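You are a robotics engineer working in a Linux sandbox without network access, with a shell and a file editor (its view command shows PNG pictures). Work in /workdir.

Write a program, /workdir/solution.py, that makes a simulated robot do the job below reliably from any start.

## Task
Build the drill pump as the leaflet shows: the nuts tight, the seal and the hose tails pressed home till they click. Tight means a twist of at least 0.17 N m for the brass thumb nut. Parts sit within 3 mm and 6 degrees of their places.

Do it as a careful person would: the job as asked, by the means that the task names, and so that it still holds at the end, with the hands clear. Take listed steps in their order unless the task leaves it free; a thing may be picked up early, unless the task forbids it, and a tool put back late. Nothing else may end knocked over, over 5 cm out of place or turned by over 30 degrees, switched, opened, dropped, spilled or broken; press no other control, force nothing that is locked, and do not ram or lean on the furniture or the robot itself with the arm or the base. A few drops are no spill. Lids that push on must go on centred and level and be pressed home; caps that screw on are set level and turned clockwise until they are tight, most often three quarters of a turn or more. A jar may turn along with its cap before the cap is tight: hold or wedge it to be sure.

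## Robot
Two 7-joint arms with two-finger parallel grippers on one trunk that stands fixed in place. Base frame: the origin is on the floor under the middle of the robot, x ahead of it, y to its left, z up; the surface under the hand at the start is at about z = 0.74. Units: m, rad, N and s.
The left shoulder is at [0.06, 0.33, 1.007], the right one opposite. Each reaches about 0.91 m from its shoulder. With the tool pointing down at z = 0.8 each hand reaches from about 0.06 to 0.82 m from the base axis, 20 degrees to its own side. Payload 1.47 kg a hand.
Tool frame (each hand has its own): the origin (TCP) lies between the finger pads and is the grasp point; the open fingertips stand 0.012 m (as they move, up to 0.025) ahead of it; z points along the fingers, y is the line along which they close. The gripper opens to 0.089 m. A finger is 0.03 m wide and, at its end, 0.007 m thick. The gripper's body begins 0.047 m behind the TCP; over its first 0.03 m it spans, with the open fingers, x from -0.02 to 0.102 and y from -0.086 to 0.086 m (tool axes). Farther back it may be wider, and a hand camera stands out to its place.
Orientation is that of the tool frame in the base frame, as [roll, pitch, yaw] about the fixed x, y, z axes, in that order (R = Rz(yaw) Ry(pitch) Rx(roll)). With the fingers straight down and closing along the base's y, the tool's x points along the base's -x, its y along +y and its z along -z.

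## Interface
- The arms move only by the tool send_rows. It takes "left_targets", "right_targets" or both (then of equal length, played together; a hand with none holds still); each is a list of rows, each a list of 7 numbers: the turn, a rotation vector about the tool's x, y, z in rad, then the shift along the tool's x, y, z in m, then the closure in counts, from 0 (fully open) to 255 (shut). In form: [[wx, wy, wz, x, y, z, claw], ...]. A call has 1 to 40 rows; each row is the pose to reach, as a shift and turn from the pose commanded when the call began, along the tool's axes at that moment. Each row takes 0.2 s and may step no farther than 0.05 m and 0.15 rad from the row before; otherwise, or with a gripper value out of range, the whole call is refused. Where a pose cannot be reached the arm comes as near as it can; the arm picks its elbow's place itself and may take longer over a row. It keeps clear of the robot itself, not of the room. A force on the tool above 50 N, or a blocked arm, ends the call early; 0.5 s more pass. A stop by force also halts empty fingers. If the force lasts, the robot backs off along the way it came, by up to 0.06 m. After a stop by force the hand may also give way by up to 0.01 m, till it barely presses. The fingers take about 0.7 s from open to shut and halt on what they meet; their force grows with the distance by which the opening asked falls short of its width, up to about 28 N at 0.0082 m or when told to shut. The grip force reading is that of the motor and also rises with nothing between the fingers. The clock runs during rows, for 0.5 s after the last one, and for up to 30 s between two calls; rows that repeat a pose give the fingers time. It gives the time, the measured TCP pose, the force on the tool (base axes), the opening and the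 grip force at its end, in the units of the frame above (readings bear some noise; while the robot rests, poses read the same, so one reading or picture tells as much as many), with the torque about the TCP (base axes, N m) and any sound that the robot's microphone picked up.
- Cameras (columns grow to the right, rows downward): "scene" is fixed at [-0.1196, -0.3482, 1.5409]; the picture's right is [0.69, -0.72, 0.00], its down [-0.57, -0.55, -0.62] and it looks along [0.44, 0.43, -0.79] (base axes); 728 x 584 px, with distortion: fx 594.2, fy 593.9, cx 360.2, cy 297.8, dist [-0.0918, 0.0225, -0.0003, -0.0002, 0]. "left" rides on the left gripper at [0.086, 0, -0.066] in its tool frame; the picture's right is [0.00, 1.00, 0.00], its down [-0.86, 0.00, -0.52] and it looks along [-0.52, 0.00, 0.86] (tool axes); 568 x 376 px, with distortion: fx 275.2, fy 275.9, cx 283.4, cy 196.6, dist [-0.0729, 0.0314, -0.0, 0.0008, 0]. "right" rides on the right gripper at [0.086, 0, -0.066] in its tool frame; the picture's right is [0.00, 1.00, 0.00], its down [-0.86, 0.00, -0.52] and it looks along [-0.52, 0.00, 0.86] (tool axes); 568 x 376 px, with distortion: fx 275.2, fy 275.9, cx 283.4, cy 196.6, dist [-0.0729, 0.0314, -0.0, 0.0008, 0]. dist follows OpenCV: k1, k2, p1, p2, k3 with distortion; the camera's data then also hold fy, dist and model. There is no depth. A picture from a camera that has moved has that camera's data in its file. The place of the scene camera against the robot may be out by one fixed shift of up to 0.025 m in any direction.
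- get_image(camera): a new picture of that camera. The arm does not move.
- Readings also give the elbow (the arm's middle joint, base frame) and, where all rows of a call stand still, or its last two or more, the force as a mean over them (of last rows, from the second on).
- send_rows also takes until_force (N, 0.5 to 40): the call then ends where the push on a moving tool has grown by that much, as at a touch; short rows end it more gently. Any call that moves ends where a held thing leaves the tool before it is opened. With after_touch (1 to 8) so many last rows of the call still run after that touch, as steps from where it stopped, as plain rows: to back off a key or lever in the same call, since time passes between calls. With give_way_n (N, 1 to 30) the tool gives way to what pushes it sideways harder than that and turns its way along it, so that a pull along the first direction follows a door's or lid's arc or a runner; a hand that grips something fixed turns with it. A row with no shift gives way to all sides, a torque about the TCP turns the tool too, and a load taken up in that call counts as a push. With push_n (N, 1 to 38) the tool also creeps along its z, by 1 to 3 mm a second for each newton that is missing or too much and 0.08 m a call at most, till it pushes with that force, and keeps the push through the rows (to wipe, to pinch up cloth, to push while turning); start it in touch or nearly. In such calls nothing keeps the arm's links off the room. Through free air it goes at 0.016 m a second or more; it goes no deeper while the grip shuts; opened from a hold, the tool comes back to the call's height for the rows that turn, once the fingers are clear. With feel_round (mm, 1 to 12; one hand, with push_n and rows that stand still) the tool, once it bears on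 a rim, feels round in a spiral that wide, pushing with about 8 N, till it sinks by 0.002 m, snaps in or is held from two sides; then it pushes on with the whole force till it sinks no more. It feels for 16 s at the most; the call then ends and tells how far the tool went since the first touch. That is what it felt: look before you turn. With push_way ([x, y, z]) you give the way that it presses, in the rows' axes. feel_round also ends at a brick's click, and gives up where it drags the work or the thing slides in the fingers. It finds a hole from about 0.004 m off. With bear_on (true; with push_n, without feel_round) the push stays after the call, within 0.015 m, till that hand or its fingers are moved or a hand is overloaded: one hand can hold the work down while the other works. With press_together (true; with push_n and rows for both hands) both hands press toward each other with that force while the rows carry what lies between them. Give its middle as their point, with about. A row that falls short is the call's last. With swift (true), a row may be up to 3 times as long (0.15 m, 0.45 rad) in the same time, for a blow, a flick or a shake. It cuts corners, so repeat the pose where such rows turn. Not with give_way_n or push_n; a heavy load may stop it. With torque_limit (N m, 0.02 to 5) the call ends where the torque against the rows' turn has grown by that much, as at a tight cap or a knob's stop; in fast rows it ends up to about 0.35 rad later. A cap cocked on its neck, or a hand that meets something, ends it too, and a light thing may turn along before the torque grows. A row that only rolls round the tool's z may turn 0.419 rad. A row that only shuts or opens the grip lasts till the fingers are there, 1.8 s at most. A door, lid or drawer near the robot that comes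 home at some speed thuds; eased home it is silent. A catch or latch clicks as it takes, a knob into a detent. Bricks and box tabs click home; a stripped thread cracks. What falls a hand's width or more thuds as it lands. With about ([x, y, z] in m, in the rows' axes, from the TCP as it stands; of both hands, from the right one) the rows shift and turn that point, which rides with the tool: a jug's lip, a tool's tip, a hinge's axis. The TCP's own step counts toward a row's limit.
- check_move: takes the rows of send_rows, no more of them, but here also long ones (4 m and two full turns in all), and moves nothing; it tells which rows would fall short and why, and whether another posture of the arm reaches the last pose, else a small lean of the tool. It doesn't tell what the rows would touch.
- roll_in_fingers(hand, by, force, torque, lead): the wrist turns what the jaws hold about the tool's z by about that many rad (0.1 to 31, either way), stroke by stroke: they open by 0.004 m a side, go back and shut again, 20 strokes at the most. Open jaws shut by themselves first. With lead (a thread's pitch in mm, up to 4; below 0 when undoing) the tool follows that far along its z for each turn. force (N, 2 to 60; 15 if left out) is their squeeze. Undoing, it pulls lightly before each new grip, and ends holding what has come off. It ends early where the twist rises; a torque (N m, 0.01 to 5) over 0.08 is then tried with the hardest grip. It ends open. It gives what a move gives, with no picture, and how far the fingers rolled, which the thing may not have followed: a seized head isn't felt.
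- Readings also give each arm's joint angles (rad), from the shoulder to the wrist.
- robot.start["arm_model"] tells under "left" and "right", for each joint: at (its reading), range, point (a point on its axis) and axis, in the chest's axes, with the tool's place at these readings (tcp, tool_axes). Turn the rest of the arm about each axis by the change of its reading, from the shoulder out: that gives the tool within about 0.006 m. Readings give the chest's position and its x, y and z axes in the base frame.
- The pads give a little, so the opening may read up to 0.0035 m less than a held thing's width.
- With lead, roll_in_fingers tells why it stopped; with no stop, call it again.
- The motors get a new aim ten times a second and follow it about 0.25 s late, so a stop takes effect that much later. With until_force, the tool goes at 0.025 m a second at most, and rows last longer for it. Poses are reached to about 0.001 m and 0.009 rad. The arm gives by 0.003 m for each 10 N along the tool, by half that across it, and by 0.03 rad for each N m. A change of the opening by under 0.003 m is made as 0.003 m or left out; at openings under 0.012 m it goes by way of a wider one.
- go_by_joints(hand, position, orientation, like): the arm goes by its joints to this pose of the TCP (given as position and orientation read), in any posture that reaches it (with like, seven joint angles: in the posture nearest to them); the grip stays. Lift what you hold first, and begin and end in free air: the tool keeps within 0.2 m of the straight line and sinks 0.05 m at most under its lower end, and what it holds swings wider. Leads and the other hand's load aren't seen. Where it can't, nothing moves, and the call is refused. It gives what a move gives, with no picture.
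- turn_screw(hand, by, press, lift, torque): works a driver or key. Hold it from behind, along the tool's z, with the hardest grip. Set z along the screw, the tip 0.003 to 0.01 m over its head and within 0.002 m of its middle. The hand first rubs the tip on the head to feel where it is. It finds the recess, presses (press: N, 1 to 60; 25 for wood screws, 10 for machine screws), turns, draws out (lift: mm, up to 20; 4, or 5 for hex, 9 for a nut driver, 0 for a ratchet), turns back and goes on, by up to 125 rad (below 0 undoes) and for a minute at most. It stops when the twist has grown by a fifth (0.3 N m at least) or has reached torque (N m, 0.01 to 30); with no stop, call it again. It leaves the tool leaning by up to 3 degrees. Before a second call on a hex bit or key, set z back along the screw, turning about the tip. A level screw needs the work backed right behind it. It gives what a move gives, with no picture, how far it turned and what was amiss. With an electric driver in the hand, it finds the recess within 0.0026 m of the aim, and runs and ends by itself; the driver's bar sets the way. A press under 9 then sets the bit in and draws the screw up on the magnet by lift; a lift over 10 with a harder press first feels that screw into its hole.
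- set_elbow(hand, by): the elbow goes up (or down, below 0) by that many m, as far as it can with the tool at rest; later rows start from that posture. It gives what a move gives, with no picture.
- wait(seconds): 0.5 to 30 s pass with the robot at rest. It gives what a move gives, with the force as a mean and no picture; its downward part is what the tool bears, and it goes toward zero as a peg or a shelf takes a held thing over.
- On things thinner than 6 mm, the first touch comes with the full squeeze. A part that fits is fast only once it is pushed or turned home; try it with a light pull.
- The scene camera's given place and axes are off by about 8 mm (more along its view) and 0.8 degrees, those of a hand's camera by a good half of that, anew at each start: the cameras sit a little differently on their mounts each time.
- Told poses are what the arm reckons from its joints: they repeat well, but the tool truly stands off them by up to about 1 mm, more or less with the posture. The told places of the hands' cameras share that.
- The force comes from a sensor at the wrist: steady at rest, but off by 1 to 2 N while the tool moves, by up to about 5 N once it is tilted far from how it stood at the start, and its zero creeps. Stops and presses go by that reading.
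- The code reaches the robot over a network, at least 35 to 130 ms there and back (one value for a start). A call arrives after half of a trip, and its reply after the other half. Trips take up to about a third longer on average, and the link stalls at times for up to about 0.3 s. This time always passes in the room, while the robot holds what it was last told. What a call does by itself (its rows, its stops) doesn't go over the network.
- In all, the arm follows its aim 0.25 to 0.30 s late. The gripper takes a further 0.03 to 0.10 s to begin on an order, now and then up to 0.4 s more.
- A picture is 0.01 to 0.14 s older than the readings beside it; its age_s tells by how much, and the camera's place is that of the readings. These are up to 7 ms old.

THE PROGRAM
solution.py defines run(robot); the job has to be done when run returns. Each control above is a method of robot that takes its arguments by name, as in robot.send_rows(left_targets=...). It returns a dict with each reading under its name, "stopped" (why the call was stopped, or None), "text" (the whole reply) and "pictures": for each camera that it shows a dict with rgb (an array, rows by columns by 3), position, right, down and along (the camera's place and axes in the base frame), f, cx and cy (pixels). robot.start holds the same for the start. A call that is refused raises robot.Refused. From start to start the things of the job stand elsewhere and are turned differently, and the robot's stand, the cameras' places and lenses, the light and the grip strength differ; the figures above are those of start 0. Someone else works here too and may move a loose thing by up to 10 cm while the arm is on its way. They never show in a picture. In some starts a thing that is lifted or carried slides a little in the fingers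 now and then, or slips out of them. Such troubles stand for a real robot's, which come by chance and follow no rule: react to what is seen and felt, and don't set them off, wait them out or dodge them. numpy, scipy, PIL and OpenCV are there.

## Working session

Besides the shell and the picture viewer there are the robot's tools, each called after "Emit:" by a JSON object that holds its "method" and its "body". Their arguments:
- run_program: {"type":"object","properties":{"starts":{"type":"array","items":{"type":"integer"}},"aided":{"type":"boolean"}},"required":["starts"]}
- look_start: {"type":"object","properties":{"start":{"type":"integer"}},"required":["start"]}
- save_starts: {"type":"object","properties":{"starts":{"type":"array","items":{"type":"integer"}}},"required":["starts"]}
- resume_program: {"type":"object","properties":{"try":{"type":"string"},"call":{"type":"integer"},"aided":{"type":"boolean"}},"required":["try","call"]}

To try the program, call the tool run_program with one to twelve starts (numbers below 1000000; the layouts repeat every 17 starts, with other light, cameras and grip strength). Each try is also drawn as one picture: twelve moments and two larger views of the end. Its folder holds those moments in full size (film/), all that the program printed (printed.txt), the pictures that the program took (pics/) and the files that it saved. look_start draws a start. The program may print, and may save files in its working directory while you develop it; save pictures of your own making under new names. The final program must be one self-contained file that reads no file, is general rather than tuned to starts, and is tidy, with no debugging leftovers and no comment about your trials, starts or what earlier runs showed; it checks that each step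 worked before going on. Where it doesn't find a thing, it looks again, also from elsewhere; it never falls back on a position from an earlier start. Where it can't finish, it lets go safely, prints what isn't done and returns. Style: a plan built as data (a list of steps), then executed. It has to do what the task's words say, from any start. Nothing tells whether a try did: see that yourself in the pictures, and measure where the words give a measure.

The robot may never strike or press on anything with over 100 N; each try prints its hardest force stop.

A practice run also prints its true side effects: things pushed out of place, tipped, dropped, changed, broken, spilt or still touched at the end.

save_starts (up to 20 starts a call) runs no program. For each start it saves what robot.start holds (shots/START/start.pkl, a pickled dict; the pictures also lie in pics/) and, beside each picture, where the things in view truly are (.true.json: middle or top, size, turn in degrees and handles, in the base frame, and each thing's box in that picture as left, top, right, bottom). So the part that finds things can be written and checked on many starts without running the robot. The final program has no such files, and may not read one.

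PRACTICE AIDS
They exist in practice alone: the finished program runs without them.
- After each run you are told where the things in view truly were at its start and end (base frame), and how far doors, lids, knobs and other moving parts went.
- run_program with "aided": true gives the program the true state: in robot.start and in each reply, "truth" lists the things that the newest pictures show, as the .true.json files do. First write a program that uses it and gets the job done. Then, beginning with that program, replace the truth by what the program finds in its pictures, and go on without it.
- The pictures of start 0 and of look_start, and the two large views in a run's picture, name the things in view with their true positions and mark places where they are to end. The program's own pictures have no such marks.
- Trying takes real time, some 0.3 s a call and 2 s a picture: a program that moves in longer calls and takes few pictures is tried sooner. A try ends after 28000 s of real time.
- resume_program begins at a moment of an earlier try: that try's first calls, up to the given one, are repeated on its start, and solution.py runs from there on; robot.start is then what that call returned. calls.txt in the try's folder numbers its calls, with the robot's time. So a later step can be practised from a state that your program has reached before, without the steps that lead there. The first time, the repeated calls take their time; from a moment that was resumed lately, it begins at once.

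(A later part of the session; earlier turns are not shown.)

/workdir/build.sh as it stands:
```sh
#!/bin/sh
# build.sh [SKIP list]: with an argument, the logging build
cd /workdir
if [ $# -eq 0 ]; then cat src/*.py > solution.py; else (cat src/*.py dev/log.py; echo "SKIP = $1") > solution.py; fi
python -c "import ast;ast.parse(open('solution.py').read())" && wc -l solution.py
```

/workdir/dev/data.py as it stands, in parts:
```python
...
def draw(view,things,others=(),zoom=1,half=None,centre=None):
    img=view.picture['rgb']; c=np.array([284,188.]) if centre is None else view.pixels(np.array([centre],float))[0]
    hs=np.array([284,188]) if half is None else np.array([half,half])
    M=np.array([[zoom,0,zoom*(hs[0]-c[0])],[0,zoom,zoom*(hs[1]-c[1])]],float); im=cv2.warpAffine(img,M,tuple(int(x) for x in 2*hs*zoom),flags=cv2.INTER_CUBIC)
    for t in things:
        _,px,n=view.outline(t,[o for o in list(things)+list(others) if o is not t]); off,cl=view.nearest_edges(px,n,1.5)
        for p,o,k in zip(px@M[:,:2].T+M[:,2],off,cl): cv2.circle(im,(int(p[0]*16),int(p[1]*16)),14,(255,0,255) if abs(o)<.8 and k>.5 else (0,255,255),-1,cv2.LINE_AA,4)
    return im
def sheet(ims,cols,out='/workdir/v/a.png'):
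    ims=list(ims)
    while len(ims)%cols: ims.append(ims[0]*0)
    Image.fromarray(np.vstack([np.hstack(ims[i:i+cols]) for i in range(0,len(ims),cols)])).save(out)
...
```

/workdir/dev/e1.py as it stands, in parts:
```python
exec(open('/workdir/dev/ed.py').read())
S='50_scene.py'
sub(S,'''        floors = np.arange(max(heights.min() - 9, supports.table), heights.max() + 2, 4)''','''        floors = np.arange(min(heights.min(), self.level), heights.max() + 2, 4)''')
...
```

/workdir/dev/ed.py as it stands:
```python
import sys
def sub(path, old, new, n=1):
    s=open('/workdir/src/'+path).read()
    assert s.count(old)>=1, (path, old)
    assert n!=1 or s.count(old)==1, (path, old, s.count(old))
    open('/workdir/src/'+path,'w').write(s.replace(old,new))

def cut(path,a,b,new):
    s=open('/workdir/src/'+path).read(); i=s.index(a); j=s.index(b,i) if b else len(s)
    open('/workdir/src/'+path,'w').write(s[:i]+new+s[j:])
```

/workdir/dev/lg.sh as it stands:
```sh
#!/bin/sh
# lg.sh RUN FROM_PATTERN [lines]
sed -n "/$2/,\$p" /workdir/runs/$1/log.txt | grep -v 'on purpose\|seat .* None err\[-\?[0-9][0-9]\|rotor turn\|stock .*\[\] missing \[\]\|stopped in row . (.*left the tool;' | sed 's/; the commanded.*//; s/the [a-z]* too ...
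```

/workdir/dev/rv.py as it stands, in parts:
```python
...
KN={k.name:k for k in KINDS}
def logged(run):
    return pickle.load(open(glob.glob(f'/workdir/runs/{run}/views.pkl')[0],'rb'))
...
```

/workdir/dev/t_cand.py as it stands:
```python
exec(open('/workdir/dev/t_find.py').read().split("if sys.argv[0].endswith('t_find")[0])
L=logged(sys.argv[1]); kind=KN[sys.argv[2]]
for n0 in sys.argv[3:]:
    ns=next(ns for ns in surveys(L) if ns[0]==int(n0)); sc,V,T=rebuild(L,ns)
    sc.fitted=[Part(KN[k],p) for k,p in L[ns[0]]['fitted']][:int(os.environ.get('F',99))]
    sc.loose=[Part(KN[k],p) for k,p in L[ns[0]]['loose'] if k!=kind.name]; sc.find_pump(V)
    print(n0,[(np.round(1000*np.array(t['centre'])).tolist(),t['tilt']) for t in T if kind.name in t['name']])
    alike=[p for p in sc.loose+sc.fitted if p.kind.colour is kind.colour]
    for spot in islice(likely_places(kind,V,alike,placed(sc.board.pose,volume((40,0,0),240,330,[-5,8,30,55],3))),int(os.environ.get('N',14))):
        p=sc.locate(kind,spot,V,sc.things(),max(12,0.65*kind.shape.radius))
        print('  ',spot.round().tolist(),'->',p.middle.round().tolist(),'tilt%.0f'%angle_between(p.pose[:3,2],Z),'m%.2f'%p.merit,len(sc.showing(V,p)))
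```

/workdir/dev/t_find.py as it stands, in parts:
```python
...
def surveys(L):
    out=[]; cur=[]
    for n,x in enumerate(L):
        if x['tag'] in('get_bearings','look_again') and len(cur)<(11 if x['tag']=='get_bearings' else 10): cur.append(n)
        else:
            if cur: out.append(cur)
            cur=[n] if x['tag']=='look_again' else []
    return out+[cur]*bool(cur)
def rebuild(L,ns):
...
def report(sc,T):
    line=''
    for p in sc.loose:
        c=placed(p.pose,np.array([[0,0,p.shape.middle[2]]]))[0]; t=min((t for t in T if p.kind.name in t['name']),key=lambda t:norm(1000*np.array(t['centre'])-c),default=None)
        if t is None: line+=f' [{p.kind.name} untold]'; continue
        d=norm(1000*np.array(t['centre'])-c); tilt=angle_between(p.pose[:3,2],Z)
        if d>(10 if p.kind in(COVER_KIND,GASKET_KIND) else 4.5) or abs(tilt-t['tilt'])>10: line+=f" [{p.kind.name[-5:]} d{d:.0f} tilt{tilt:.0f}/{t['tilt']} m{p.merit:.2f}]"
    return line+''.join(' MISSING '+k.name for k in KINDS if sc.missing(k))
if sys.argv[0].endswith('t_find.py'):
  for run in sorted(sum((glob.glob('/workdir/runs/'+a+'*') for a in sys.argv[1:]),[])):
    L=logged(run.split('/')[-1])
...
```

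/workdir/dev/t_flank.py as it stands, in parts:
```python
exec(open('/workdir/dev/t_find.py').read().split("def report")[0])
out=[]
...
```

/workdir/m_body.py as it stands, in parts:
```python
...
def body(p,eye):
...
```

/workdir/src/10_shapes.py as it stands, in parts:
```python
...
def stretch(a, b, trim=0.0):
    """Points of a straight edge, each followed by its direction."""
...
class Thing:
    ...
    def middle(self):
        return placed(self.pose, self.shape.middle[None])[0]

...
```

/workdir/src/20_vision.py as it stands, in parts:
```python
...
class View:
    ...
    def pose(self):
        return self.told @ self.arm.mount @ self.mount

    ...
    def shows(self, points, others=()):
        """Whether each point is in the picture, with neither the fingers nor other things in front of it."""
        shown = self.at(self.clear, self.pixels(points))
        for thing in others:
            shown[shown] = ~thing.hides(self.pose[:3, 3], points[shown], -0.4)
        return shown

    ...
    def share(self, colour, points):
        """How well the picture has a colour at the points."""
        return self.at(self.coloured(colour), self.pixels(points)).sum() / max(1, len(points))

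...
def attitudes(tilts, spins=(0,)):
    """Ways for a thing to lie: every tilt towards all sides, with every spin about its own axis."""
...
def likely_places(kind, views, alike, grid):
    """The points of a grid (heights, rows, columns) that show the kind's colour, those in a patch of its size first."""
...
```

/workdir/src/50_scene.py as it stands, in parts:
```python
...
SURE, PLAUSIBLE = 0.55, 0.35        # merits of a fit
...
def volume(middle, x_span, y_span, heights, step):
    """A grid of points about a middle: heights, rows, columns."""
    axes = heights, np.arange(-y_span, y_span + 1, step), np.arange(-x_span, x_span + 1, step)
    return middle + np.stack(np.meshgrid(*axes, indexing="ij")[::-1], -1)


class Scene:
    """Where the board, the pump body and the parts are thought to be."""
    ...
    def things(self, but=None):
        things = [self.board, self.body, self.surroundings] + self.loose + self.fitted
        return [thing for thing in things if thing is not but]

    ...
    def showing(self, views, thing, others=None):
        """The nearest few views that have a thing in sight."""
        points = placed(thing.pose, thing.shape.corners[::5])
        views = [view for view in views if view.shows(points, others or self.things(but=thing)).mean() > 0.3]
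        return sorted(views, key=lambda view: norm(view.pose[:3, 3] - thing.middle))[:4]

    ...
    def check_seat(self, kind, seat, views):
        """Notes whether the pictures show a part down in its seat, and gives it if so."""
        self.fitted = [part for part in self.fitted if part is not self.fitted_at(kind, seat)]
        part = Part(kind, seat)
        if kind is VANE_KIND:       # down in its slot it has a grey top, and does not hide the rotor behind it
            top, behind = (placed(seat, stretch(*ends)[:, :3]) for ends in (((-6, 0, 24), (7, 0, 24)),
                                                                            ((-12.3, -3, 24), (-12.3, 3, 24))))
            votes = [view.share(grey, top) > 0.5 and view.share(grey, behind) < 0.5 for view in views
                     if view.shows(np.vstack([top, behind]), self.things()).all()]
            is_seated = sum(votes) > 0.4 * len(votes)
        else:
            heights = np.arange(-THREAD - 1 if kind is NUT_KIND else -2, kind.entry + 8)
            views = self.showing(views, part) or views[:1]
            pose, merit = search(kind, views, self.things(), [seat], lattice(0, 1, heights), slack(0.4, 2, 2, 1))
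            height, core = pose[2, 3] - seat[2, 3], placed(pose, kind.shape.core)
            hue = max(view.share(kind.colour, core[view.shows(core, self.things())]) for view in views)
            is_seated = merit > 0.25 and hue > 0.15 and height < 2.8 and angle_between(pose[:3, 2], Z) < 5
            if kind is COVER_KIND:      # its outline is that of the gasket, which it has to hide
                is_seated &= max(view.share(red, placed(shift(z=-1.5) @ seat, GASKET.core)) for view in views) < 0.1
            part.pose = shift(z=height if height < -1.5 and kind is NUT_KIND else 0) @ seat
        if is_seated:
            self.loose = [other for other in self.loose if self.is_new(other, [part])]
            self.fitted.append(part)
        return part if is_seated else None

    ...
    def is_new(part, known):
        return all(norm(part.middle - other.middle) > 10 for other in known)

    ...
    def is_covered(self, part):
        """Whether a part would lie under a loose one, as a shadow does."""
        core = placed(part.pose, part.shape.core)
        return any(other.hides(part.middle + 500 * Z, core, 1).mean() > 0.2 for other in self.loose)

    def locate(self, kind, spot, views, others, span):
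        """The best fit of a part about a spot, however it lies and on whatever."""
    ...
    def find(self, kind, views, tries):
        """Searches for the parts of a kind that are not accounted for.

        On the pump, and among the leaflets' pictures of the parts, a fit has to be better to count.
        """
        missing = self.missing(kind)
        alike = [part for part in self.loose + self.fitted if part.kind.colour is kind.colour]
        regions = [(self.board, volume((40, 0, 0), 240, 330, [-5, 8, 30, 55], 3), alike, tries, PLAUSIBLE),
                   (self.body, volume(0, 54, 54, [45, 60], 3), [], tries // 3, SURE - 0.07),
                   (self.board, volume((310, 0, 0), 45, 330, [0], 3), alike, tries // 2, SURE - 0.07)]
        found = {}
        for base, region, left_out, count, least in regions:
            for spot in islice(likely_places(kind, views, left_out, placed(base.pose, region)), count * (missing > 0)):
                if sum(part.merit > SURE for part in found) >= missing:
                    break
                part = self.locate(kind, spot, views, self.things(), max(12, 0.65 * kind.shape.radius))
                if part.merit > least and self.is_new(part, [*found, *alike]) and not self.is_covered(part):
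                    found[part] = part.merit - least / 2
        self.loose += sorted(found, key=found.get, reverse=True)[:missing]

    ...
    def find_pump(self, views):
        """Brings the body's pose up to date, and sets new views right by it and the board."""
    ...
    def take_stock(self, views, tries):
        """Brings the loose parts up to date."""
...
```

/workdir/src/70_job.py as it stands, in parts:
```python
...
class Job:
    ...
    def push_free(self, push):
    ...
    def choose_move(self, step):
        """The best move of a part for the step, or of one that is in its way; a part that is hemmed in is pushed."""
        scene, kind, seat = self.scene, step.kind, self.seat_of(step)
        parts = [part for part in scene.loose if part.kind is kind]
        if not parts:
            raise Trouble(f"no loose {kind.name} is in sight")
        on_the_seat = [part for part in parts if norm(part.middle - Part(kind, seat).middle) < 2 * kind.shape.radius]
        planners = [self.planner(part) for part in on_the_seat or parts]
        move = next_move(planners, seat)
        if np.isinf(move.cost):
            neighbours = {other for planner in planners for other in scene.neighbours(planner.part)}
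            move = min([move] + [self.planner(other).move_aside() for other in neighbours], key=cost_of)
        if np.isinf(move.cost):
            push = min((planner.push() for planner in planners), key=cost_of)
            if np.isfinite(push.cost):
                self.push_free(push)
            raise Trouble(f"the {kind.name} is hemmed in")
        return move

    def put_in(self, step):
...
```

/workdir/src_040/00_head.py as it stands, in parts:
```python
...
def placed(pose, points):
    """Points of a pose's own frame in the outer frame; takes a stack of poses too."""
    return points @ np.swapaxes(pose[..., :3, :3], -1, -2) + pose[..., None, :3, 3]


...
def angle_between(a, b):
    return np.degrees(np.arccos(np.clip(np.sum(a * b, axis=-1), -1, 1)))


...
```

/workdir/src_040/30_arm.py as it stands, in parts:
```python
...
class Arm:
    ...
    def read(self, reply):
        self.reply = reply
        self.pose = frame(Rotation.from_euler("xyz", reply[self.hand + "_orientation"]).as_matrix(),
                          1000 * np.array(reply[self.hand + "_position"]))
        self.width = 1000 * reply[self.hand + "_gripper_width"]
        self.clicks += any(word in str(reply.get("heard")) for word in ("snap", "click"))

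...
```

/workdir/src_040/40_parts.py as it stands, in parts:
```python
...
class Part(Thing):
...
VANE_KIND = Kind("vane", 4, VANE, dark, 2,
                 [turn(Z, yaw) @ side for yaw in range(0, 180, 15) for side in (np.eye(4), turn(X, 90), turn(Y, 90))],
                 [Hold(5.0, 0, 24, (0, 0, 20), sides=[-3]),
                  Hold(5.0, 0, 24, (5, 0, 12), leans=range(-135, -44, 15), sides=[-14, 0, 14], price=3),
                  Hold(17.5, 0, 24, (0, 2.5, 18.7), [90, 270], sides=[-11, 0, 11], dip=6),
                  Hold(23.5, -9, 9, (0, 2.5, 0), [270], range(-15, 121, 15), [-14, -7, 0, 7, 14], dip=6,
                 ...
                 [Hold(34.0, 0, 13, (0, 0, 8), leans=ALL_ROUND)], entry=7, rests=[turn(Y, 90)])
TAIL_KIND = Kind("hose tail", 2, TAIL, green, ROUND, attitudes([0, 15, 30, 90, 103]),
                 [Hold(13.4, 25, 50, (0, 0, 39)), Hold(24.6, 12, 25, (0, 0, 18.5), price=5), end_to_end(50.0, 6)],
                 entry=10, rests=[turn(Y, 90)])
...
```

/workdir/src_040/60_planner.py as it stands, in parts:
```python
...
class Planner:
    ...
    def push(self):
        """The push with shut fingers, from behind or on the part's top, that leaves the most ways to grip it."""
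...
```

```bash
cd /workdir && python - <<'E'
exec(open('/workdir/dev/ed.py').read())
sub('50_scene.py', '''        if kind is VANE_KIND:       # down in its slot it has a grey top, and does not hide the rotor behind it
            top, behind = (placed(seat, stretch(*ends)[:, :3]) for ends in (((-6, 0, 24), (7, 0, 24)),
                                                                            ((-12.3, -3, 24), (-12.3, 3, 24))))
            votes = [view.share(grey, top) > 0.5 and view.share(grey, behind) < 0.5 for view in views
                     if view.shows(np.vstack([top, behind]), self.things()).all()]
            is_seated = sum(votes) > 0.4 * len(votes)
''', '''        if kind is VANE_KIND:       # down in its slot it has a grey top, and does not hide the rotor round it
            lines = ((-6, 0, 7, 0), (-12.3, -3, -12.3, 3), (-6, 6.5, 5, 6.5), (-6, -6.5, 5, -6.5))
            top, behind, *flanks = (placed(seat, stretch((*ends[:2], 24), (*ends[2:], 24))[:, :3]) for ends in lines)
            votes = [view.share(grey, top) > 0.5 > max(view.share(grey, line[view.shows(line, self.things())])
                                                       for line in (behind, *flanks))
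                     for view in views if view.shows(np.vstack([top, behind]), self.things()).all()]
            is_seated = sum(votes) > 0.4 * len(votes)
''')
E
cat > dev/t_find2.py <<'E'
# as t_find, but with the fitted parts known before the survey
exec(open('/workdir/dev/t_find.py').read().split("if sys.argv[0].endswith('t_find")[0])
part,parts=map(int,os.environ.get('P','0/1').split('/')); n=0
for run in sorted(sum((glob.glob('/workdir/runs/'+a+'*') for a in sys.argv[1:]),[]))[part::parts]:
    L=logged(run.split('/')[-1])
    for ns in surveys(L)[:int(os.environ.get('N',99))]:
        r=rebuild(L,ns)
        if r is None or len(ns)<8: continue
        sc,V,T=r; x=L[ns[0]]
        sc.loose=[Part(KN[k],p) for k,p in x['loose']]
        for p in sc.loose: p.merit=0.6
        t0=time.time(); sc.find_pump(V); sc.take_stock(V,12); n+=1; line=report(sc,T)
        if line: print(run[-8:],ns[0],x['step'][:18],line,'%.0fs'%(time.time()-t0),flush=True)
print(n)
E
(P=0/2 OMP_NUM_THREADS=1 python dev/t_find2.py 041 > /tmp/f0.txt 2>&1 &) ; P=1/2 OMP_NUM_THREADS=1 timeout 570 python dev/t_find2.py 041 > /tmp/f1.txt 2>&1; cat /tmp/f0.txt /tmp/f1.txt | cut -c1-170
```

```text
start109 186 set hose tail 1 in  [ tail d21 tilt34/128 m0.44] 12s
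start111 102 lay the gasket on  [asket d12 tilt22/29 m0.37] 63s
start111 244 set the seal on th  [seal d3 tilt180/169 m0.76] 3s
start111 295 set the seal on th  [seal d1 tilt0/180 m0.66] 2s
start113 102 slide vane 4 into   [vane d335 tilt96/90 m0.57] 5s
start113 317 set hose tail 2 in  [ tail d14 tilt102/102 m0.66] 2s
start113 327 set hose tail 2 in  [ tail d14 tilt102/102 m0.43] 2s
start113 337 set hose tail 2 in  [ tail d14 tilt102/102 m0.60] 1s
start113 347 set hose tail 2 in  [ tail d8 tilt105/102 m0.37] 2s
start114 69 slide vane 3 into   [vane d422 tilt0/89 m0.41] 3s
start114 227 set nut 3 on its s  [b nut d4 tilt41/57 m0.49] 11s
start116 37 slide vane 2 into   [vane d3 tilt104/83 m0.71] 6s
start116 52 slide vane 3 into   [vane d3 tilt102/84 m0.64] 6s
start118 76 slide vane 3 into   [vane d348 tilt76/0 m0.60] [vane d0 tilt0/180 m0.73] MISSING vane 5s
start118 86 slide vane 4 into   [vane d348 tilt76/0 m0.60] 3s
start118 96 slide vane 4 into   [vane d348 tilt76/0 m0.60] 3s
start118 106 slide vane 4 into   [vane d348 tilt76/0 m0.60] 3s
start118 116 slide vane 4 into   [vane d348 tilt76/0 m0.60] 3s
start118 126 slide vane 4 into   [vane d348 tilt76/0 m0.60] 3s
start118 136 slide vane 4 into   [vane d348 tilt76/0 m0.60] 2s
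start118 146 slide vane 4 into   [vane d348 tilt76/0 m0.60] 2s
start118 156 slide vane 4 into   [vane d348 tilt76/0 m0.60] 2s
82
```

```bash
cd /workdir && python - <<'E'
exec(open('/workdir/dev/ed.py').read())
sub('70_job.py', '''            if np.isfinite(push.cost):
                self.push_free(push)
''', '''            if np.isfinite(push.cost):
                self.push_free(push)
            else:                   # it may have been a shadow: search afresh
                scene.loose = [part for part in scene.loose if part.kind is not kind]
''')
E
cat /tmp/f0.txt | tail -8 | cut -c1-150; N=0 OMP_NUM_THREADS=1 python dev/t_cand.py 041_start113 vane 102;  N=0 OMP_NUM_THREADS=1 python dev/t_cand.py 041_start114 vane 69; sh dev/lg.sh 041_start114 'slide vane 3' 22; sh dev/lg.sh 041_start109 'set the seal on' 9;  sh dev/lg.sh 041_start109 'set hose tail 2' 9
```

```text
start111 102 lay the gasket on  [asket d12 tilt22/29 m0.37] 63s
start111 244 set the seal on th  [seal d3 tilt180/169 m0.76] 3s
start111 295 set the seal on th  [seal d1 tilt0/180 m0.66] 2s
start113 102 slide vane 4 into   [vane d335 tilt96/90 m0.57] 5s
start113 317 set hose tail 2 in  [ tail d14 tilt102/102 m0.66] 2s
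start113 327 set hose tail 2 in  [ tail d14 tilt102/102 m0.43] 2s
start113 337 set hose tail 2 in  [ tail d14 tilt102/102 m0.60] 1s
start113 347 set hose tail 2 in  [ tail d8 tilt105/102 m0.37] 2s
102 [([557.0, 20.0, 780.0], 0), ([578.0, -17.0, 795.0], 90), ([596.0, 20.0, 780.0], 0), ([576.0, 39.0, 780.0], 180)]
69 [([525.0, -9.0, 780.0], 0), ([507.0, -12.0, 794.0], 89), ([544.0, -30.0, 780.0], 0), ([470.0, 77.0, 754.0], 90)]
== slide vane 3 into its slot (t496, real 592, v69)
pick vane left cost11.5 final=False part [276, -361, 740] tilt0.0 yaw41.9 tooltilt 15>15
NOREACH 25 [525, -5, 876] tilt179.9 yaw90.3 [271, -356, 773] tilt165.0 yaw-48.1 [0.59, 0.433, 0.04, 1.733, -0.017, 0.976, 2.213] left hand w
pick vane left cost11.7 final=False part [276, -361, 740] tilt0.0 yaw41.9 tooltilt 15>15
NOREACH 40 [525, -5, 876] tilt179.9 yaw90.3 [271, -356, 773] tilt165.0 yaw131.9 [0.59, 0.433, 0.04, 1.733, -0.017, 0.976, 2.213] left hand w
pick vane left cost23.5 final=False part [276, -361, 740] tilt0.0 yaw41.9 tooltilt 15>15
NOREACH 25 [525, -5, 876] tilt179.9 yaw90.3 [271, -356, 773] tilt165.0 yaw-48.1 [0.59, 0.433, 0.04, 1.733, -0.017, 0.976, 2.213] left hand w
pick vane left cost23.7 final=False part [276, -361, 740] tilt0.0 yaw41.9 tooltilt 15>15
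NOREACH 40 [525, -5, 876] tilt179.9 yaw90.3 [271, -356, 773] tilt165.0 yaw131.9 [0.59, 0.433, 0.04, 1.733, -0.017, 0.976, 2.213] left hand w
pick vane left cost35.5 final=False part [276, -361, 740] tilt0.0 yaw41.9 tooltilt 15>15
NOREACH 25 [525, -5, 876] tilt179.9 yaw90.3 [271, -356, 773] tilt165.0 yaw-48.1 [0.59, 0.433, 0.04, 1.733, -0.017, 0.976, 2.213] left hand w
pick vane left cost35.7 final=False part [276, -361, 740] tilt0.0 yaw41.9 tooltilt 15>15
NOREACH 40 [525, -5, 876] tilt179.9 yaw90.3 [271, -356, 773] tilt165.0 yaw131.9 [0.59, 0.433, 0.04, 1.733, -0.017, 0.976, 2.213] left hand w
pick vane left cost47.5 final=False part [276, -361, 740] tilt0.0 yaw41.9 tooltilt 15>15
NOREACH 25 [525, -5, 876] tilt179.9 yaw90.3 [271, -356, 773] tilt165.0 yaw-48.1 [0.59, 0.433, 0.04, 1.733, -0.017, 0.976, 2.213] left hand w
pick vane left cost47.7 final=False part [276, -361, 740] tilt0.0 yaw41.9 tooltilt 15>15
NOREACH 40 [525, -5, 876] tilt179.9 yaw90.3 [271, -356, 773] tilt165.0 yaw131.9 [0.59, 0.433, 0.04, 1.733, -0.017, 0.976, 2.213] left hand w
pick vane left cost59.5 final=False part [276, -361, 740] tilt0.0 yaw41.9 tooltilt 15>15
NOREACH 25 [525, -5, 876] tilt179.9 yaw90.3 [271, -356, 773] tilt165.0 yaw-48.1 [0.59, 0.433, 0.04, 1.733, -0.017, 0.976, 2.213] left hand w
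pick vane left cost59.7 final=False part [276, -361, 740] tilt0.0 yaw41.9 tooltilt 15>15
NOREACH 40 [525, -5, 876] tilt179.9 yaw90.3 [271, -356, 773] tilt165.0 yaw131.9 [0.59, 0.433, 0.04, 1.733, -0.017, 0.976, 2.213] left hand w
pick vane left cost71.5 final=False part [276, -361, 740] tilt0.0 yaw41.9 tooltilt 15>15
== set the seal on the shaft (t1633, real 2254, v156)
pick seal right cost8.2 final=True part [285, 306, 749] tilt32.7 yaw125.0 tooltilt 3>30
v156 side seal True m0.59 moved[-1, -0, -0][2, 1, 1] err[-0, -0, 0]
NOWAY [267, 300, 837] tilt170.0 yaw-146.9 [274, 318, 832] tilt179.3 yaw-55.6
pick seal right cost8.1 final=True part [283, 305, 749] tilt30.3 yaw125.9 tooltilt 0>30
v157 side seal True m0.60 moved[0, 0, -0][-1, 2, 5] err[0, -0, 0]
NOWAY [267, 297, 836] tilt170.0 yaw-144.7 [275, 318, 832] tilt177.9 yaw130.3
pick seal right cost8.6 final=True part [284, 306, 749] tilt30.2 yaw131.9 tooltilt 17>45
NOWAY [267, 297, 836] tilt170.0 yaw-144.7 [300, 306, 836] tilt170.0 yaw-6.4
== set hose tail 2 into its port (t2025, real 2797, v204)
pick hose tail left cost12.7 final=False part [258, -33, 772] tilt106.0 yaw-81.7 tooltilt 1>15
v204 side hose tail True m0.40 moved[24, -3, -6][20, 25, 92] err[-1, 6, 3] tilt93/128
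pick hose tail right cost7.7 final=True part [283, -36, 766] tilt93.3 yaw20.9 tooltilt 48>45
v205 side hose tail True m0.39 moved[-12, -18, -11][0, -1, -18] err[-7, -8, -8] tilt94/128
pick hose tail right cost13.5 final=False part [270, -55, 754] tilt93.8 yaw2.4 tooltilt 4>0
v206 side hose tail False m0.28 moved[0, 0, 0][0, 0, 0] err[-7, -8, -8] tilt94/128
v207 close hose tail True m0.41 moved[-5, 43, 9][-59, -40, 149] err[0, -11, -5] tilt110/128
NOREACH 28 [255, -43, 769] tilt127.8 yaw171.5 [340, 20, 788] tilt180.0 yaw45.0 [0.206, -0.131, 0.805, 2.576, 0.066, 0, 0.623] right hand wou
```

```bash
cd /workdir && sh dev/lg.sh 041_start109 'set the seal on' 42 | tail -33 | cut -c1-120; cat > dev/t_top.py <<'E'
exec(open('/workdir/dev/t_find.py').read().split("if sys.argv[0].endswith('t_find")[0])
kind=VANE_KIND; ims=[]
for run,n0 in (('041_start113',102),('041_start114',69),('041_start118',51),('041_start118',76)):
    L=logged(run); ns=next(ns for ns in surveys(L) if ns[0]==n0); sc,V,T=rebuild(L,ns)
    sc.fitted=[Part(KN[k],p) for k,p in L[ns[0]]['fitted']]; sc.loose=[Part(KN[k],p) for k,p in L[ns[0]]['loose'] if k!=kind.name]; sc.find_pump(V)
    print(run,n0,[(np.round(1000*np.array(t['centre'])).tolist(),t['tilt']) for t in T if kind.name in t['name'] and t['centre'][2]>.785])
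    for spot in islice(likely_places(kind,V,[],placed(sc.body.pose,volume(0,54,54,[45,60],3))),4):
        p=sc.locate(kind,spot,V,sc.things(),12)
        print('  ',spot.round().tolist(),'->',p.middle.round().tolist(),'tilt%.0f'%angle_between(p.pose[:3,2],Z),'m%.2f'%p.merit,len(sc.showing(V,p)),sc.is_new(p,sc.fitted),sc.is_covered(p))
    for v in sc.showing(V,sc.body)[:2]: ims.append(draw(v,[],zoom=2.5,half=60,centre=sc.body.pose[:3,3]+(0,0,40)))
sheet(ims,4)
E
OMP_NUM_THREADS=1 python dev/t_top.py
```

```text
NOWAY [267, 297, 836] tilt170.0 yaw-144.7 [277, 313, 831] tilt162.7 yaw115.7
pick seal right cost10.8 final=True part [284, 306, 749] tilt30.2 yaw131.9 tooltilt 23>45
NOWAY [267, 297, 836] tilt170.0 yaw-144.7 [299, 302, 836] tilt170.0 yaw-19.9
NOWAY [267, 297, 836] tilt170.0 yaw-144.7 [275, 312, 834] tilt156.8 yaw-75.2
pick seal left cost12.9 final=True part [284, 306, 749] tilt30.2 yaw131.9 tooltilt 32>60
NOWAY [267, 297, 836] tilt170.0 yaw-144.7 [440, -39, 1020] tilt180.0 yaw-144.7
NOWAY [267, 297, 836] tilt170.0 yaw-144.7 [440, -39, 1020] tilt180.0 yaw-144.7
pick seal left cost12.9 final=True part [284, 306, 749] tilt30.2 yaw131.9 tooltilt 32>60
NOWAY [267, 297, 836] tilt170.0 yaw-144.7 [440, -39, 1020] tilt180.0 yaw-144.7
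NOWAY [267, 297, 836] tilt170.0 yaw-144.7 [440, -39, 1020] tilt180.0 yaw-144.7
pick seal left cost12.9 final=True part [284, 306, 749] tilt30.2 yaw131.9 tooltilt 32>60
NOWAY [267, 297, 836] tilt170.0 yaw-144.7 [440, -39, 1020] tilt180.0 yaw-144.7
NOWAY [267, 297, 836] tilt170.0 yaw-144.7 [440, -39, 1020] tilt180.0 yaw-144.7
pick seal left cost12.9 final=True part [284, 306, 749] tilt30.2 yaw131.9 tooltilt 32>60
NOWAY [267, 297, 836] tilt170.0 yaw-144.7 [440, -39, 1020] tilt180.0 yaw-144.7
NOWAY [267, 297, 836] tilt170.0 yaw-144.7 [440, -39, 1020] tilt180.0 yaw-144.7
pick seal left cost12.9 final=True part [284, 306, 749] tilt30.2 yaw131.9 tooltilt 32>60
NOWAY [267, 297, 836] tilt170.0 yaw-144.7 [440, -39, 1020] tilt180.0 yaw-144.7
NOWAY [267, 297, 836] tilt170.0 yaw-144.7 [440, -39, 1020] tilt180.0 yaw-144.7
pick seal left cost12.9 final=True part [284, 306, 749] tilt30.2 yaw131.9 tooltilt 32>60
NOWAY [267, 297, 836] tilt170.0 yaw-144.7 [440, -39, 1020] tilt180.0 yaw-144.7
NOWAY [267, 297, 836] tilt170.0 yaw-144.7 [440, -39, 1020] tilt180.0 yaw-144.7
pick seal left cost12.9 final=True part [284, 306, 749] tilt30.2 yaw131.9 tooltilt 32>60
NOWAY [267, 297, 836] tilt170.0 yaw-144.7 [440, -39, 1020] tilt180.0 yaw-144.7
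NOWAY [267, 297, 836] tilt170.0 yaw-144.7 [440, -39, 1020] tilt180.0 yaw-144.7
pick seal left cost12.9 final=True part [284, 306, 749] tilt30.2 yaw131.9 tooltilt 32>60
NOWAY [267, 297, 836] tilt170.0 yaw-144.7 [440, -39, 1020] tilt180.0 yaw-144.7
NOWAY [267, 297, 836] tilt170.0 yaw-144.7 [440, -39, 1020] tilt180.0 yaw-144.7
TROUBLE in put_in the seal cannot be brought to its seat w42.0
pick seal left cost10.8 final=True part [284, 307, 749] tilt30.6 yaw130.9 tooltilt 31>60
v168 side seal True m0.68 moved[-0, -0, 0][1, -2, -5] err[0, 0, 1]
v169 close seal True m0.65 moved[-0, -0, -0][1, -0, -1] err[-0, 0, 1]
DROPPED at [388, 151, 841] tilt17.0 yaw97.7
041_start113 102 [([578.0, -17.0, 795.0], 90)]
   [576.0, -17.0, 797.0] -> [578.0, -17.0, 794.0] tilt90 m0.78 4 True False
   [549.0, 22.0, 797.0] -> [546.0, 32.0, 783.0] tilt94 m0.45 4 True False
   [576.0, 46.0, 797.0] -> [576.0, 36.0, 782.0] tilt90 m0.19 3 False False
   [600.0, 20.0, 797.0] -> [589.0, 21.0, 804.0] tilt0 m0.24 4 True False
041_start114 69 [([507.0, -12.0, 794.0], 89)]
   [506.0, -12.0, 798.0] -> [506.0, -12.0, 795.0] tilt90 m0.74 4 True False
   [497.0, -27.0, 798.0] -> [507.0, -12.0, 795.0] tilt90 m0.75 4 True False
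   [527.0, -57.0, 798.0] -> [525.0, -46.0, 784.0] tilt90 m0.17 4 True False
   [548.0, -27.0, 798.0] -> [537.0, -17.0, 828.0] tilt90 m0.28 4 True False
041_start118 51 [([556.0, -32.0, 794.0], 90)]
   [553.0, -33.0, 798.0] -> [555.0, -32.0, 796.0] tilt90 m0.59 4 True False
   [598.0, -27.0, 798.0] -> [592.0, -31.0, 774.0] tilt0 m0.00 0 False False
   [577.0, -57.0, 798.0] -> [577.0, -49.0, 785.0] tilt90 m0.17 4 True False
   [577.0, -3.0, 798.0] -> [575.0, -11.0, 781.0] tilt0 m0.16 0 False False
041_start118 76 [([554.0, -28.0, 794.0], 90)]
   [551.0, -26.0, 798.0] -> [554.0, -28.0, 796.0] tilt90 m0.60 4 True False
   [578.0, -56.0, 798.0] -> [576.0, -45.0, 786.0] tilt12 m0.34 4 True False
   [599.0, -29.0, 798.0] -> [591.0, -28.0, 798.0] tilt21 m0.25 4 True False
   [620.0, 10.0, 798.0] -> [618.0, -5.0, 798.0] tilt90 m0.10 4 True False
```

View /workdir/v/a.png

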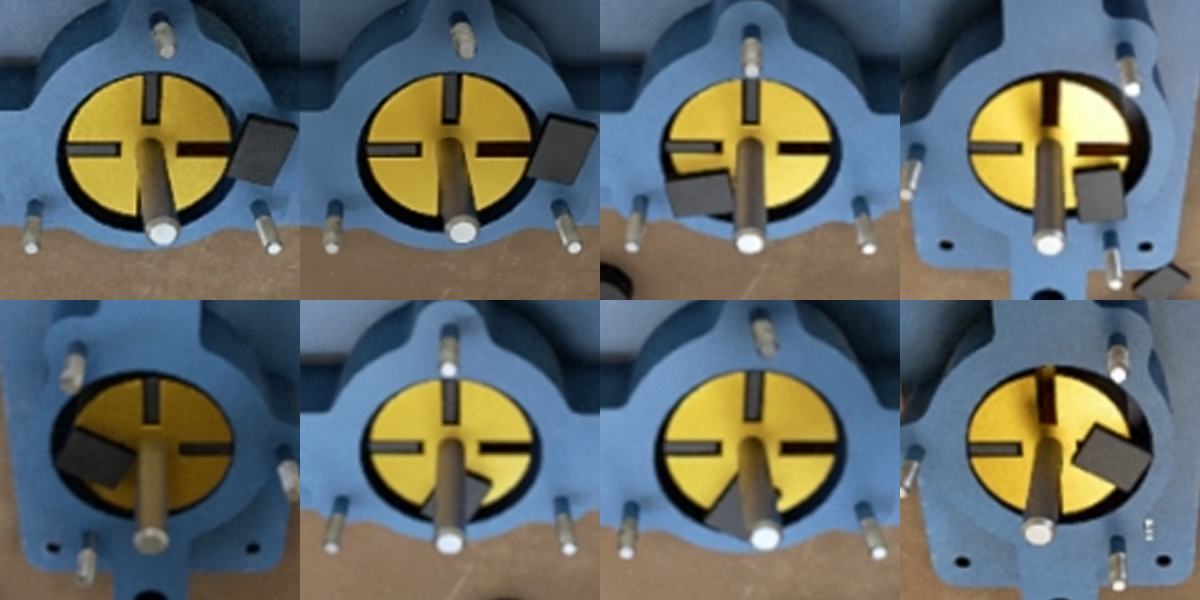

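```bash
cd /workdir && python - <<'E'
exec(open('/workdir/dev/ed.py').read())
sub('50_scene.py', '''        regions = [(self.board, volume((40, 0, 0), 240, 330, [-5, 8, 30, 55], 3), alike, tries, PLAUSIBLE),
                   (self.body, volume(0, 54, 54, [45, 60], 3), [], tries // 3, SURE - 0.07),
''', '''        regions = [(self.body, volume(0, 54, 54, [45, 60], 3), [], tries // 6 * bool(self.fitted), SURE - 0.05),
                   (self.board, volume((40, 0, 0), 240, 330, [-5, 8, 30, 55], 3), alike, tries, PLAUSIBLE),
''')
sub('50_scene.py', "alike, tries // 2, SURE - 0.07)]", "alike, tries // 2, SURE - 0.07)]")
E
sed -i 's/sc,V,T=r; x=L\[ns\[0\]\]/sc,V,T=r; x=L[ns[0]]; sc.fitted=[Part(KN[k],p) for k,p in x["fitted"]]; sc.fitted[:1]=[Part(KN[k],p) for k,p in L[min(ns[-1]+1,len(L)-1)]["fitted"][:min(1,len(sc.fitted))]]; n_f=L[min(ns[-1]+1,len(L)-1)]["fitted"]; sc.fitted=[Part(KN[k],p) for k,p in n_f] if x["tag"]=="look_again" else []/' dev/t_find2.py
(P=0/2 OMP_NUM_THREADS=1 python dev/t_find2.py 041 040 038 > /tmp/f0.txt 2>&1 &) ; P=1/2 OMP_NUM_THREADS=1 python dev/t_find2.py 041 040 038 > /tmp/f1.txt 2>&1; sleep 60; cat /tmp/f0.txt /tmp/f1.txt | cut -c1-150
```

```text
Still running in the background as job /tmp/bash_jobs.1000/2dec8e0a5497 (pid 11818).
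```

```bash
cat /tmp/f0.txt /tmp/f1.txt | cut -c1-130; pgrep -f t_find2
```

```text
_start81 26 slide vane 1 into   [vane d3 tilt44/135 m0.47] 6s
_start81 44 slide vane 1 into   [vane d2 tilt62/124 m0.50] 6s
_start81 62 slide vane 1 into   [vane d1 tilt54/126 m0.63] 7s
_start81 80 slide vane 1 into   [vane d1 tilt57/124 m0.53] 7s
_start81 96 slide vane 1 into   [vane d1 tilt48/126 m0.55] 8s
_start81 107 slide vane 1 into   [vane d1 tilt55/126 m0.58] 13s
_start81 117 slide vane 1 into   [vane d4 tilt106/126 m0.40] 13s
_start81 135 slide vane 1 into   [vane d1 tilt58/120 m0.61] 9s
_start81 153 slide vane 1 into   [vane d0 tilt54/125 m0.64] 7s
_start85 54 slide vane 3 into   [vane d336 tilt89/0 m0.46] 17s
_start85 82 slide vane 3 into   [vane d314 tilt80/180 m0.59] [vane d1 tilt0/180 m0.67] MISSING vane 5s
_start85 92 slide vane 4 into   [vane d317 tilt79/180 m0.47] 3s
_start87 51 slide vane 2 into   [vane d3 tilt90/106 m0.64] 9s
_start87 65 slide vane 3 into   [vane d3 tilt90/106 m0.60] 19s
_start87 188 set nut 3 on its s  [ tail d10 tilt90/102 m0.36] 6s
_start89 56 set the rotor into  [rotor d39 tilt49/131 m0.39] 5s
_start89 68 set the rotor into  [rotor d39 tilt50/131 m0.37] 4s
_start89 82 set the rotor into  [rotor d39 tilt50/131 m0.37] 4s
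start100 0 find the pump body  [vane untold] [vane untold] [vane untold] [vane untold] [rotor untold] [cover untold] [gasket untol
start100 32 set the cover on  [seal untold] [hose tail untold] [hose tail untold] [thumb nut untold] [thumb nut untold] [thumb nut
start102 0 find the pump body  [vane untold] [vane untold] [vane untold] [vane untold] [rotor untold] [cover untold] [gasket untol
start102 34 set nut 1 on its s  [seal untold] [hose tail untold] [hose tail untold] [thumb nut untold] [thumb nut untold] [thumb n
start102 75 set hose tail 1 in  [hose tail untold] [hose tail untold] 2s
start104 0 find the pump body  [vane untold] [vane untold] [vane untold] [vane untold] [rotor untold] [cover untold] [gasket untol
start104 25 slide vane 4 into   [cover untold] [gasket untold] [seal untold] [hose tail untold] [hose tail untold] [thumb nut unto
start104 44 slide vane 4 into   [cover untold] [gasket untold] [seal untold] [hose tail untold] [hose tail untold] [thumb nut unto
start106 0 find the pump body  [vane untold] [vane untold] [vane untold] [vane untold] [rotor untold] [cover untold] [gasket untol
start108 0 find the pump body  [vane untold] [vane untold] [vane untold] [vane untold] [rotor untold] [cover untold] [gasket untol
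start108 21 slide vane 3 into   [vane untold] [cover untold] [gasket untold] [seal untold] [hose tail untold] [hose tail untold] [
start108 43 set the cover on  [seal untold] [hose tail untold] [hose tail untold] [thumb nut untold] [thumb nut untold] [thumb nut
start108 54 set nut 1 on its s  [seal untold] [hose tail untold] [hose tail untold] [thumb nut untold] [thumb nut untold] [thumb n
start108 65 set nut 1 on its s  [seal untold] [hose tail untold] [hose tail untold] [thumb nut untold] [thumb nut untold] [thumb n
start108 76 set nut 1 on its s  [seal untold] [hose tail untold] [hose tail untold] [thumb nut untold] [thumb nut untold] [thumb n
_start98 0 find the pump body  [vane untold] [vane untold] [vane untold] [vane untold] [rotor untold] [cover untold] [gasket untol
start109 186 set hose tail 1 in  [ tail d21 tilt34/128 m0.44] 12s
start111 102 lay the gasket on  [asket d12 tilt22/29 m0.37] 57s
start111 244 set the seal on th  [seal d3 tilt180/169 m0.76] 5s
start111 295 set the seal on th  [seal d1 tilt0/180 m0.66] 2s
start113 317 set hose tail 2 in  [ tail d14 tilt102/102 m0.66] 7s
start113 327 set hose tail 2 in  [ tail d14 tilt102/102 m0.43] 2s
start113 337 set hose tail 2 in  [ tail d14 tilt102/102 m0.60] 1s
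start113 347 set hose tail 2 in  [ tail d8 tilt105/102 m0.37] 2s
_start84 26 slide vane 1 into   [vane d41 tilt90/0 m0.51] 15s
_start84 44 slide vane 1 into   [vane d404 tilt117/0 m0.53] 18s
_start84 62 slide vane 1 into   [vane d406 tilt118/0 m0.60] 3s
_start84 77 slide vane 1 into   [vane d335 tilt82/0 m0.48] 19s
_start84 94 slide vane 1 into   [vane d327 tilt79/0 m0.60] MISSING vane 5s
_start84 105 slide vane 2 into   [vane d322 tilt78/0 m0.37] 6s
_start84 319 set the seal on th  [seal d6 tilt92/100 m0.49] 10s
_start86 193 set nut 3 on its s  [ tail d432 tilt113/102 m0.48] 14s
_start86 211 set the seal on th  [ tail d10 tilt104/102 m0.37] 4s
_start86 227 press the seal hom  [ tail d430 tilt114/102 m0.52] 3s
_start86 238 press the seal hom  MISSING hose tail 4s
_start86 249 press the seal hom  MISSING hose tail 4s
_start86 260 press the seal hom  MISSING hose tail 4s
_start86 269 press the seal hom  MISSING hose tail 2s
_start86 280 press the seal hom  MISSING hose tail 6s
_start86 291 press the seal hom  MISSING hose tail 4s
_start86 302 press the seal hom  MISSING hose tail 3s
_start86 313 press the seal hom  MISSING hose tail 5s
_start88 51 slide vane 3 into   [vane d395 tilt92/0 m0.52] 22s
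_start90 42 slide vane 2 into   [ tail d18 tilt26/90 m0.40] 11s
_start90 56 slide vane 3 into   [ tail d22 tilt31/90 m0.38] 10s
_start90 78 slide vane 4 into   [ tail d22 tilt32/90 m0.39] [vane d7 tilt90/90 m0.43] 3s
_start90 88 slide vane 4 into   [vane d7 tilt90/90 m0.45] [ tail d15 tilt35/90 m0.38] 3s
_start90 104 slide vane 4 into   [ tail d20 tilt30/90 m0.35] 7s
_start90 119 slide vane 4 into   [ tail d18 tilt32/90 m0.37] 9s
_start90 137 lay the gasket on  [ tail d20 tilt30/90 m0.37] MISSING gasket 78s
_start90 147 lay the gasket on  MISSING gasket 83s
start101 0 find the pump body  [vane untold] [vane untold] [vane untold] [vane untold] [rotor untold] [cover untold] [gasket untol
start103 0 find the pump body  [vane untold] [vane untold] [vane untold] [vane untold] [rotor untold] [cover untold] [gasket untol
start105 0 find the pump body  [vane untold] [vane untold] [vane untold] [vane untold] [rotor untold] [cover untold] [gasket untol
start105 54 set hose tail 1 in  [hose tail untold] [hose tail untold] 2s
start107 0 find the pump body  [vane untold] [vane untold] [vane untold] [vane untold] [rotor untold] [cover untold] [gasket untol
start107 25 slide vane 4 into   [cover untold] [gasket untold] [seal untold] [hose tail untold] [hose tail untold] [thumb nut unto
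_start97 0 find the pump body  [vane untold] [vane untold] [vane untold] [vane untold] [rotor untold] [cover untold] [gasket untol
_start97 52 set the seal on th  [hose tail untold] [hose tail untold] 2s
_start97 65 set hose tail 1 in  [hose tail untold] [hose tail untold] 2s
_start99 0 find the pump body  [vane untold] [vane untold] [vane untold] [vane untold] [rotor untold] [cover untold] [gasket untol
11823
11824
```

```bash
pkill -f t_find2; cd /workdir && cat > dev/t_tail.py <<'E'
exec(open('/workdir/dev/t_find.py').read().split("if sys.argv[0].endswith('t_find")[0])
kind=TAIL_KIND; ims=[]
for run,n0 in (('041_start109',186),('038_start90',42),('038_start87',188),('038_start86',193)):
    L=logged(run); ns=next(ns for ns in surveys(L) if ns[0]==n0); sc,V,T=rebuild(L,ns)
    sc.loose=[Part(KN[k],p) for k,p in L[ns[0]]['loose'] if k!=kind.name]; sc.find_pump(V)
    for t in T:
        if 'tail' in t['name'] and t['tilt']>5:
            c=1000*np.array(t['centre']); p=sc.locate(kind,c,V,sc.things(),18); d=norm(p.middle-c)
            print(run,n0,c,(inv(sc.board.pose)@np.r_[c,1])[:3].round(),t['tilt'],'->',p.middle.round(),'tilt%.0f m%.2f'%(angle_between(p.pose[:3,2],Z),p.merit),len(sc.showing(V,p)))
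            if p.merit<.5 or d>5:
                for v in (sc.showing(V,p)*2)[:2]: ims.append(draw(v,[p],zoom=2.5,half=60,centre=c))
sheet(ims[:12],4)
E
OMP_NUM_THREADS=1 python dev/t_tail.py
```

```text
041_start109 186 [270. -23. 761.] [-170.  -44.    8.] 128 -> [274. -22. 765.] tilt104 m0.42 4
041_start109 186 [316.  42. 765.] [-124.   21.   12.] 90 -> [316.  43. 765.] tilt90 m0.75 4
038_start90 42 [704. -95. 753.] [313. -66.   1.] 90 -> [705. -94. 753.] tilt90 m0.61 4
038_start90 42 [ 284. -145.  765.] [-107. -115.   13.] 90 -> [ 284. -145.  765.] tilt90 m0.64 4
038_start87 188 [ 324. -204.  765.] [ -67. -274.   13.] 90 -> [ 325. -204.  764.] tilt91 m0.66 4
038_start87 188 [398. -59. 764.] [   7. -129.   12.] 102 -> [398. -59. 764.] tilt100 m0.65 4
038_start86 193 [411. -93. 764.] [ -79. -163.   12.] 102 -> [412. -92. 764.] tilt102 m0.79 4
038_start86 193 [ 259. -118.   12.] [-231. -188. -740.] 102 -> [ 277. -110.  752.] tilt89 m0.07 4
```

View /workdir/v/a.png

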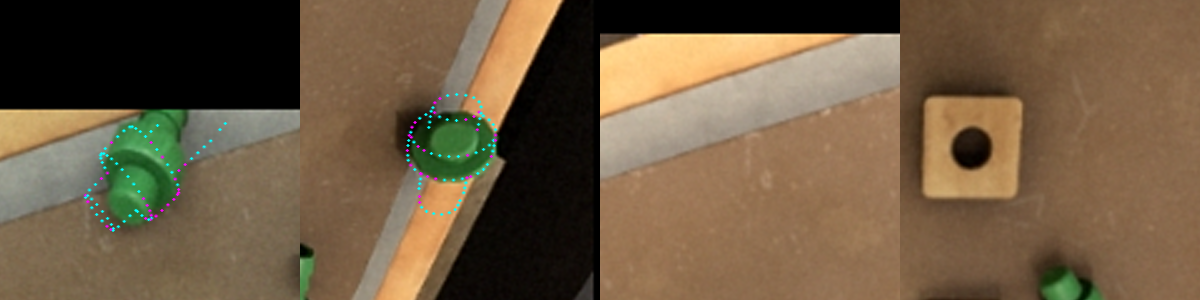

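```bash
cd /workdir && python - <<'E'
exec(open('/workdir/dev/ed.py').read())
sub('40_parts.py', "attitudes([0, 15, 30, 90, 103]),", "attitudes([0, 15, 30, 90, 103, 125]),")
sub('50_scene.py', '''                if part.merit > least and self.is_new(part, [*found, *alike]) and not self.is_covered(part):
''', '''                part.merit -= 0.1 * (len(self.showing(views, part)) < 2)        # one picture is easily fitted
                if part.merit > least and self.is_new(part, [*found, *alike]) and not self.is_covered(part):
''')
E
OMP_NUM_THREADS=1 python - <<'E'
exec(open('/workdir/dev/t_find.py').read().split("if sys.argv[0].endswith('t_find")[0])
kind=TAIL_KIND; _l=Scene.locate
def loc(self,kind,spot,*a):
    p=_l(self,kind,spot,*a); print('  ',spot.round().tolist(),'->',p.middle.round().tolist(),'tilt%.0f m%.2f'%(angle_between(p.pose[:3,2],Z),p.merit)); return p
Scene.locate=loc
for run,n0 in (('041_start109',186),('038_start90',42)):
    L=logged(run); ns=next(ns for ns in surveys(L) if ns[0]==n0); sc,V,T=rebuild(L,ns)
    sc.loose=[Part(KN[k],p) for k,p in L[ns[0]]['loose'] if k!=kind.name]; sc.find_pump(V); sc.find(kind,V,12); print(run,report(sc,T))
E
```

```text
   [270.0, -24.0, 761.0] -> [271.0, -23.0, 761.0] tilt128 m0.65
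   [312.0, 48.0, 761.0] -> [316.0, 43.0, 765.0] tilt90 m0.76
041_start109 
   [278.0, -150.0, 760.0] -> [284.0, -145.0, 765.0] tilt91 m0.64
   [644.0, -128.0, 807.0] -> [663.0, -119.0, 766.0] tilt18 m0.06
   [302.0, -132.0, 782.0] -> [284.0, -145.0, 765.0] tilt90 m0.64
   [643.0, -44.0, 807.0] -> [661.0, -60.0, 766.0] tilt18 m0.06
   [305.0, -162.0, 807.0] -> [287.0, -149.0, 764.0] tilt95 m0.47
   [251.0, -159.0, 747.0] -> [269.0, -160.0, 762.0] tilt109 m0.31
   [671.0, -68.0, 782.0] -> [689.0, -86.0, 765.0] tilt31 m0.38
   [611.0, -74.0, 807.0] -> [591.0, -82.0, 753.0] tilt91 m0.01
   [671.0, -119.0, 782.0] -> [687.0, -103.0, 760.0] tilt125 m0.37
   [341.0, -120.0, 807.0] -> [324.0, -136.0, 764.0] tilt95 m0.04
   [290.0, -105.0, 807.0] -> [298.0, -124.0, 765.0] tilt89 m0.14
   [272.0, -180.0, 747.0] -> [284.0, -161.0, 777.0] tilt28 m0.28
   [707.0, -98.0, 752.0] -> [705.0, -94.0, 753.0] tilt90 m0.62
038_start90  MISSING vane
```

```bash
cd /workdir && awk 'length>120' src/*.py; ./build.sh "['DROP']"
```

```text
1940 solution.py
```

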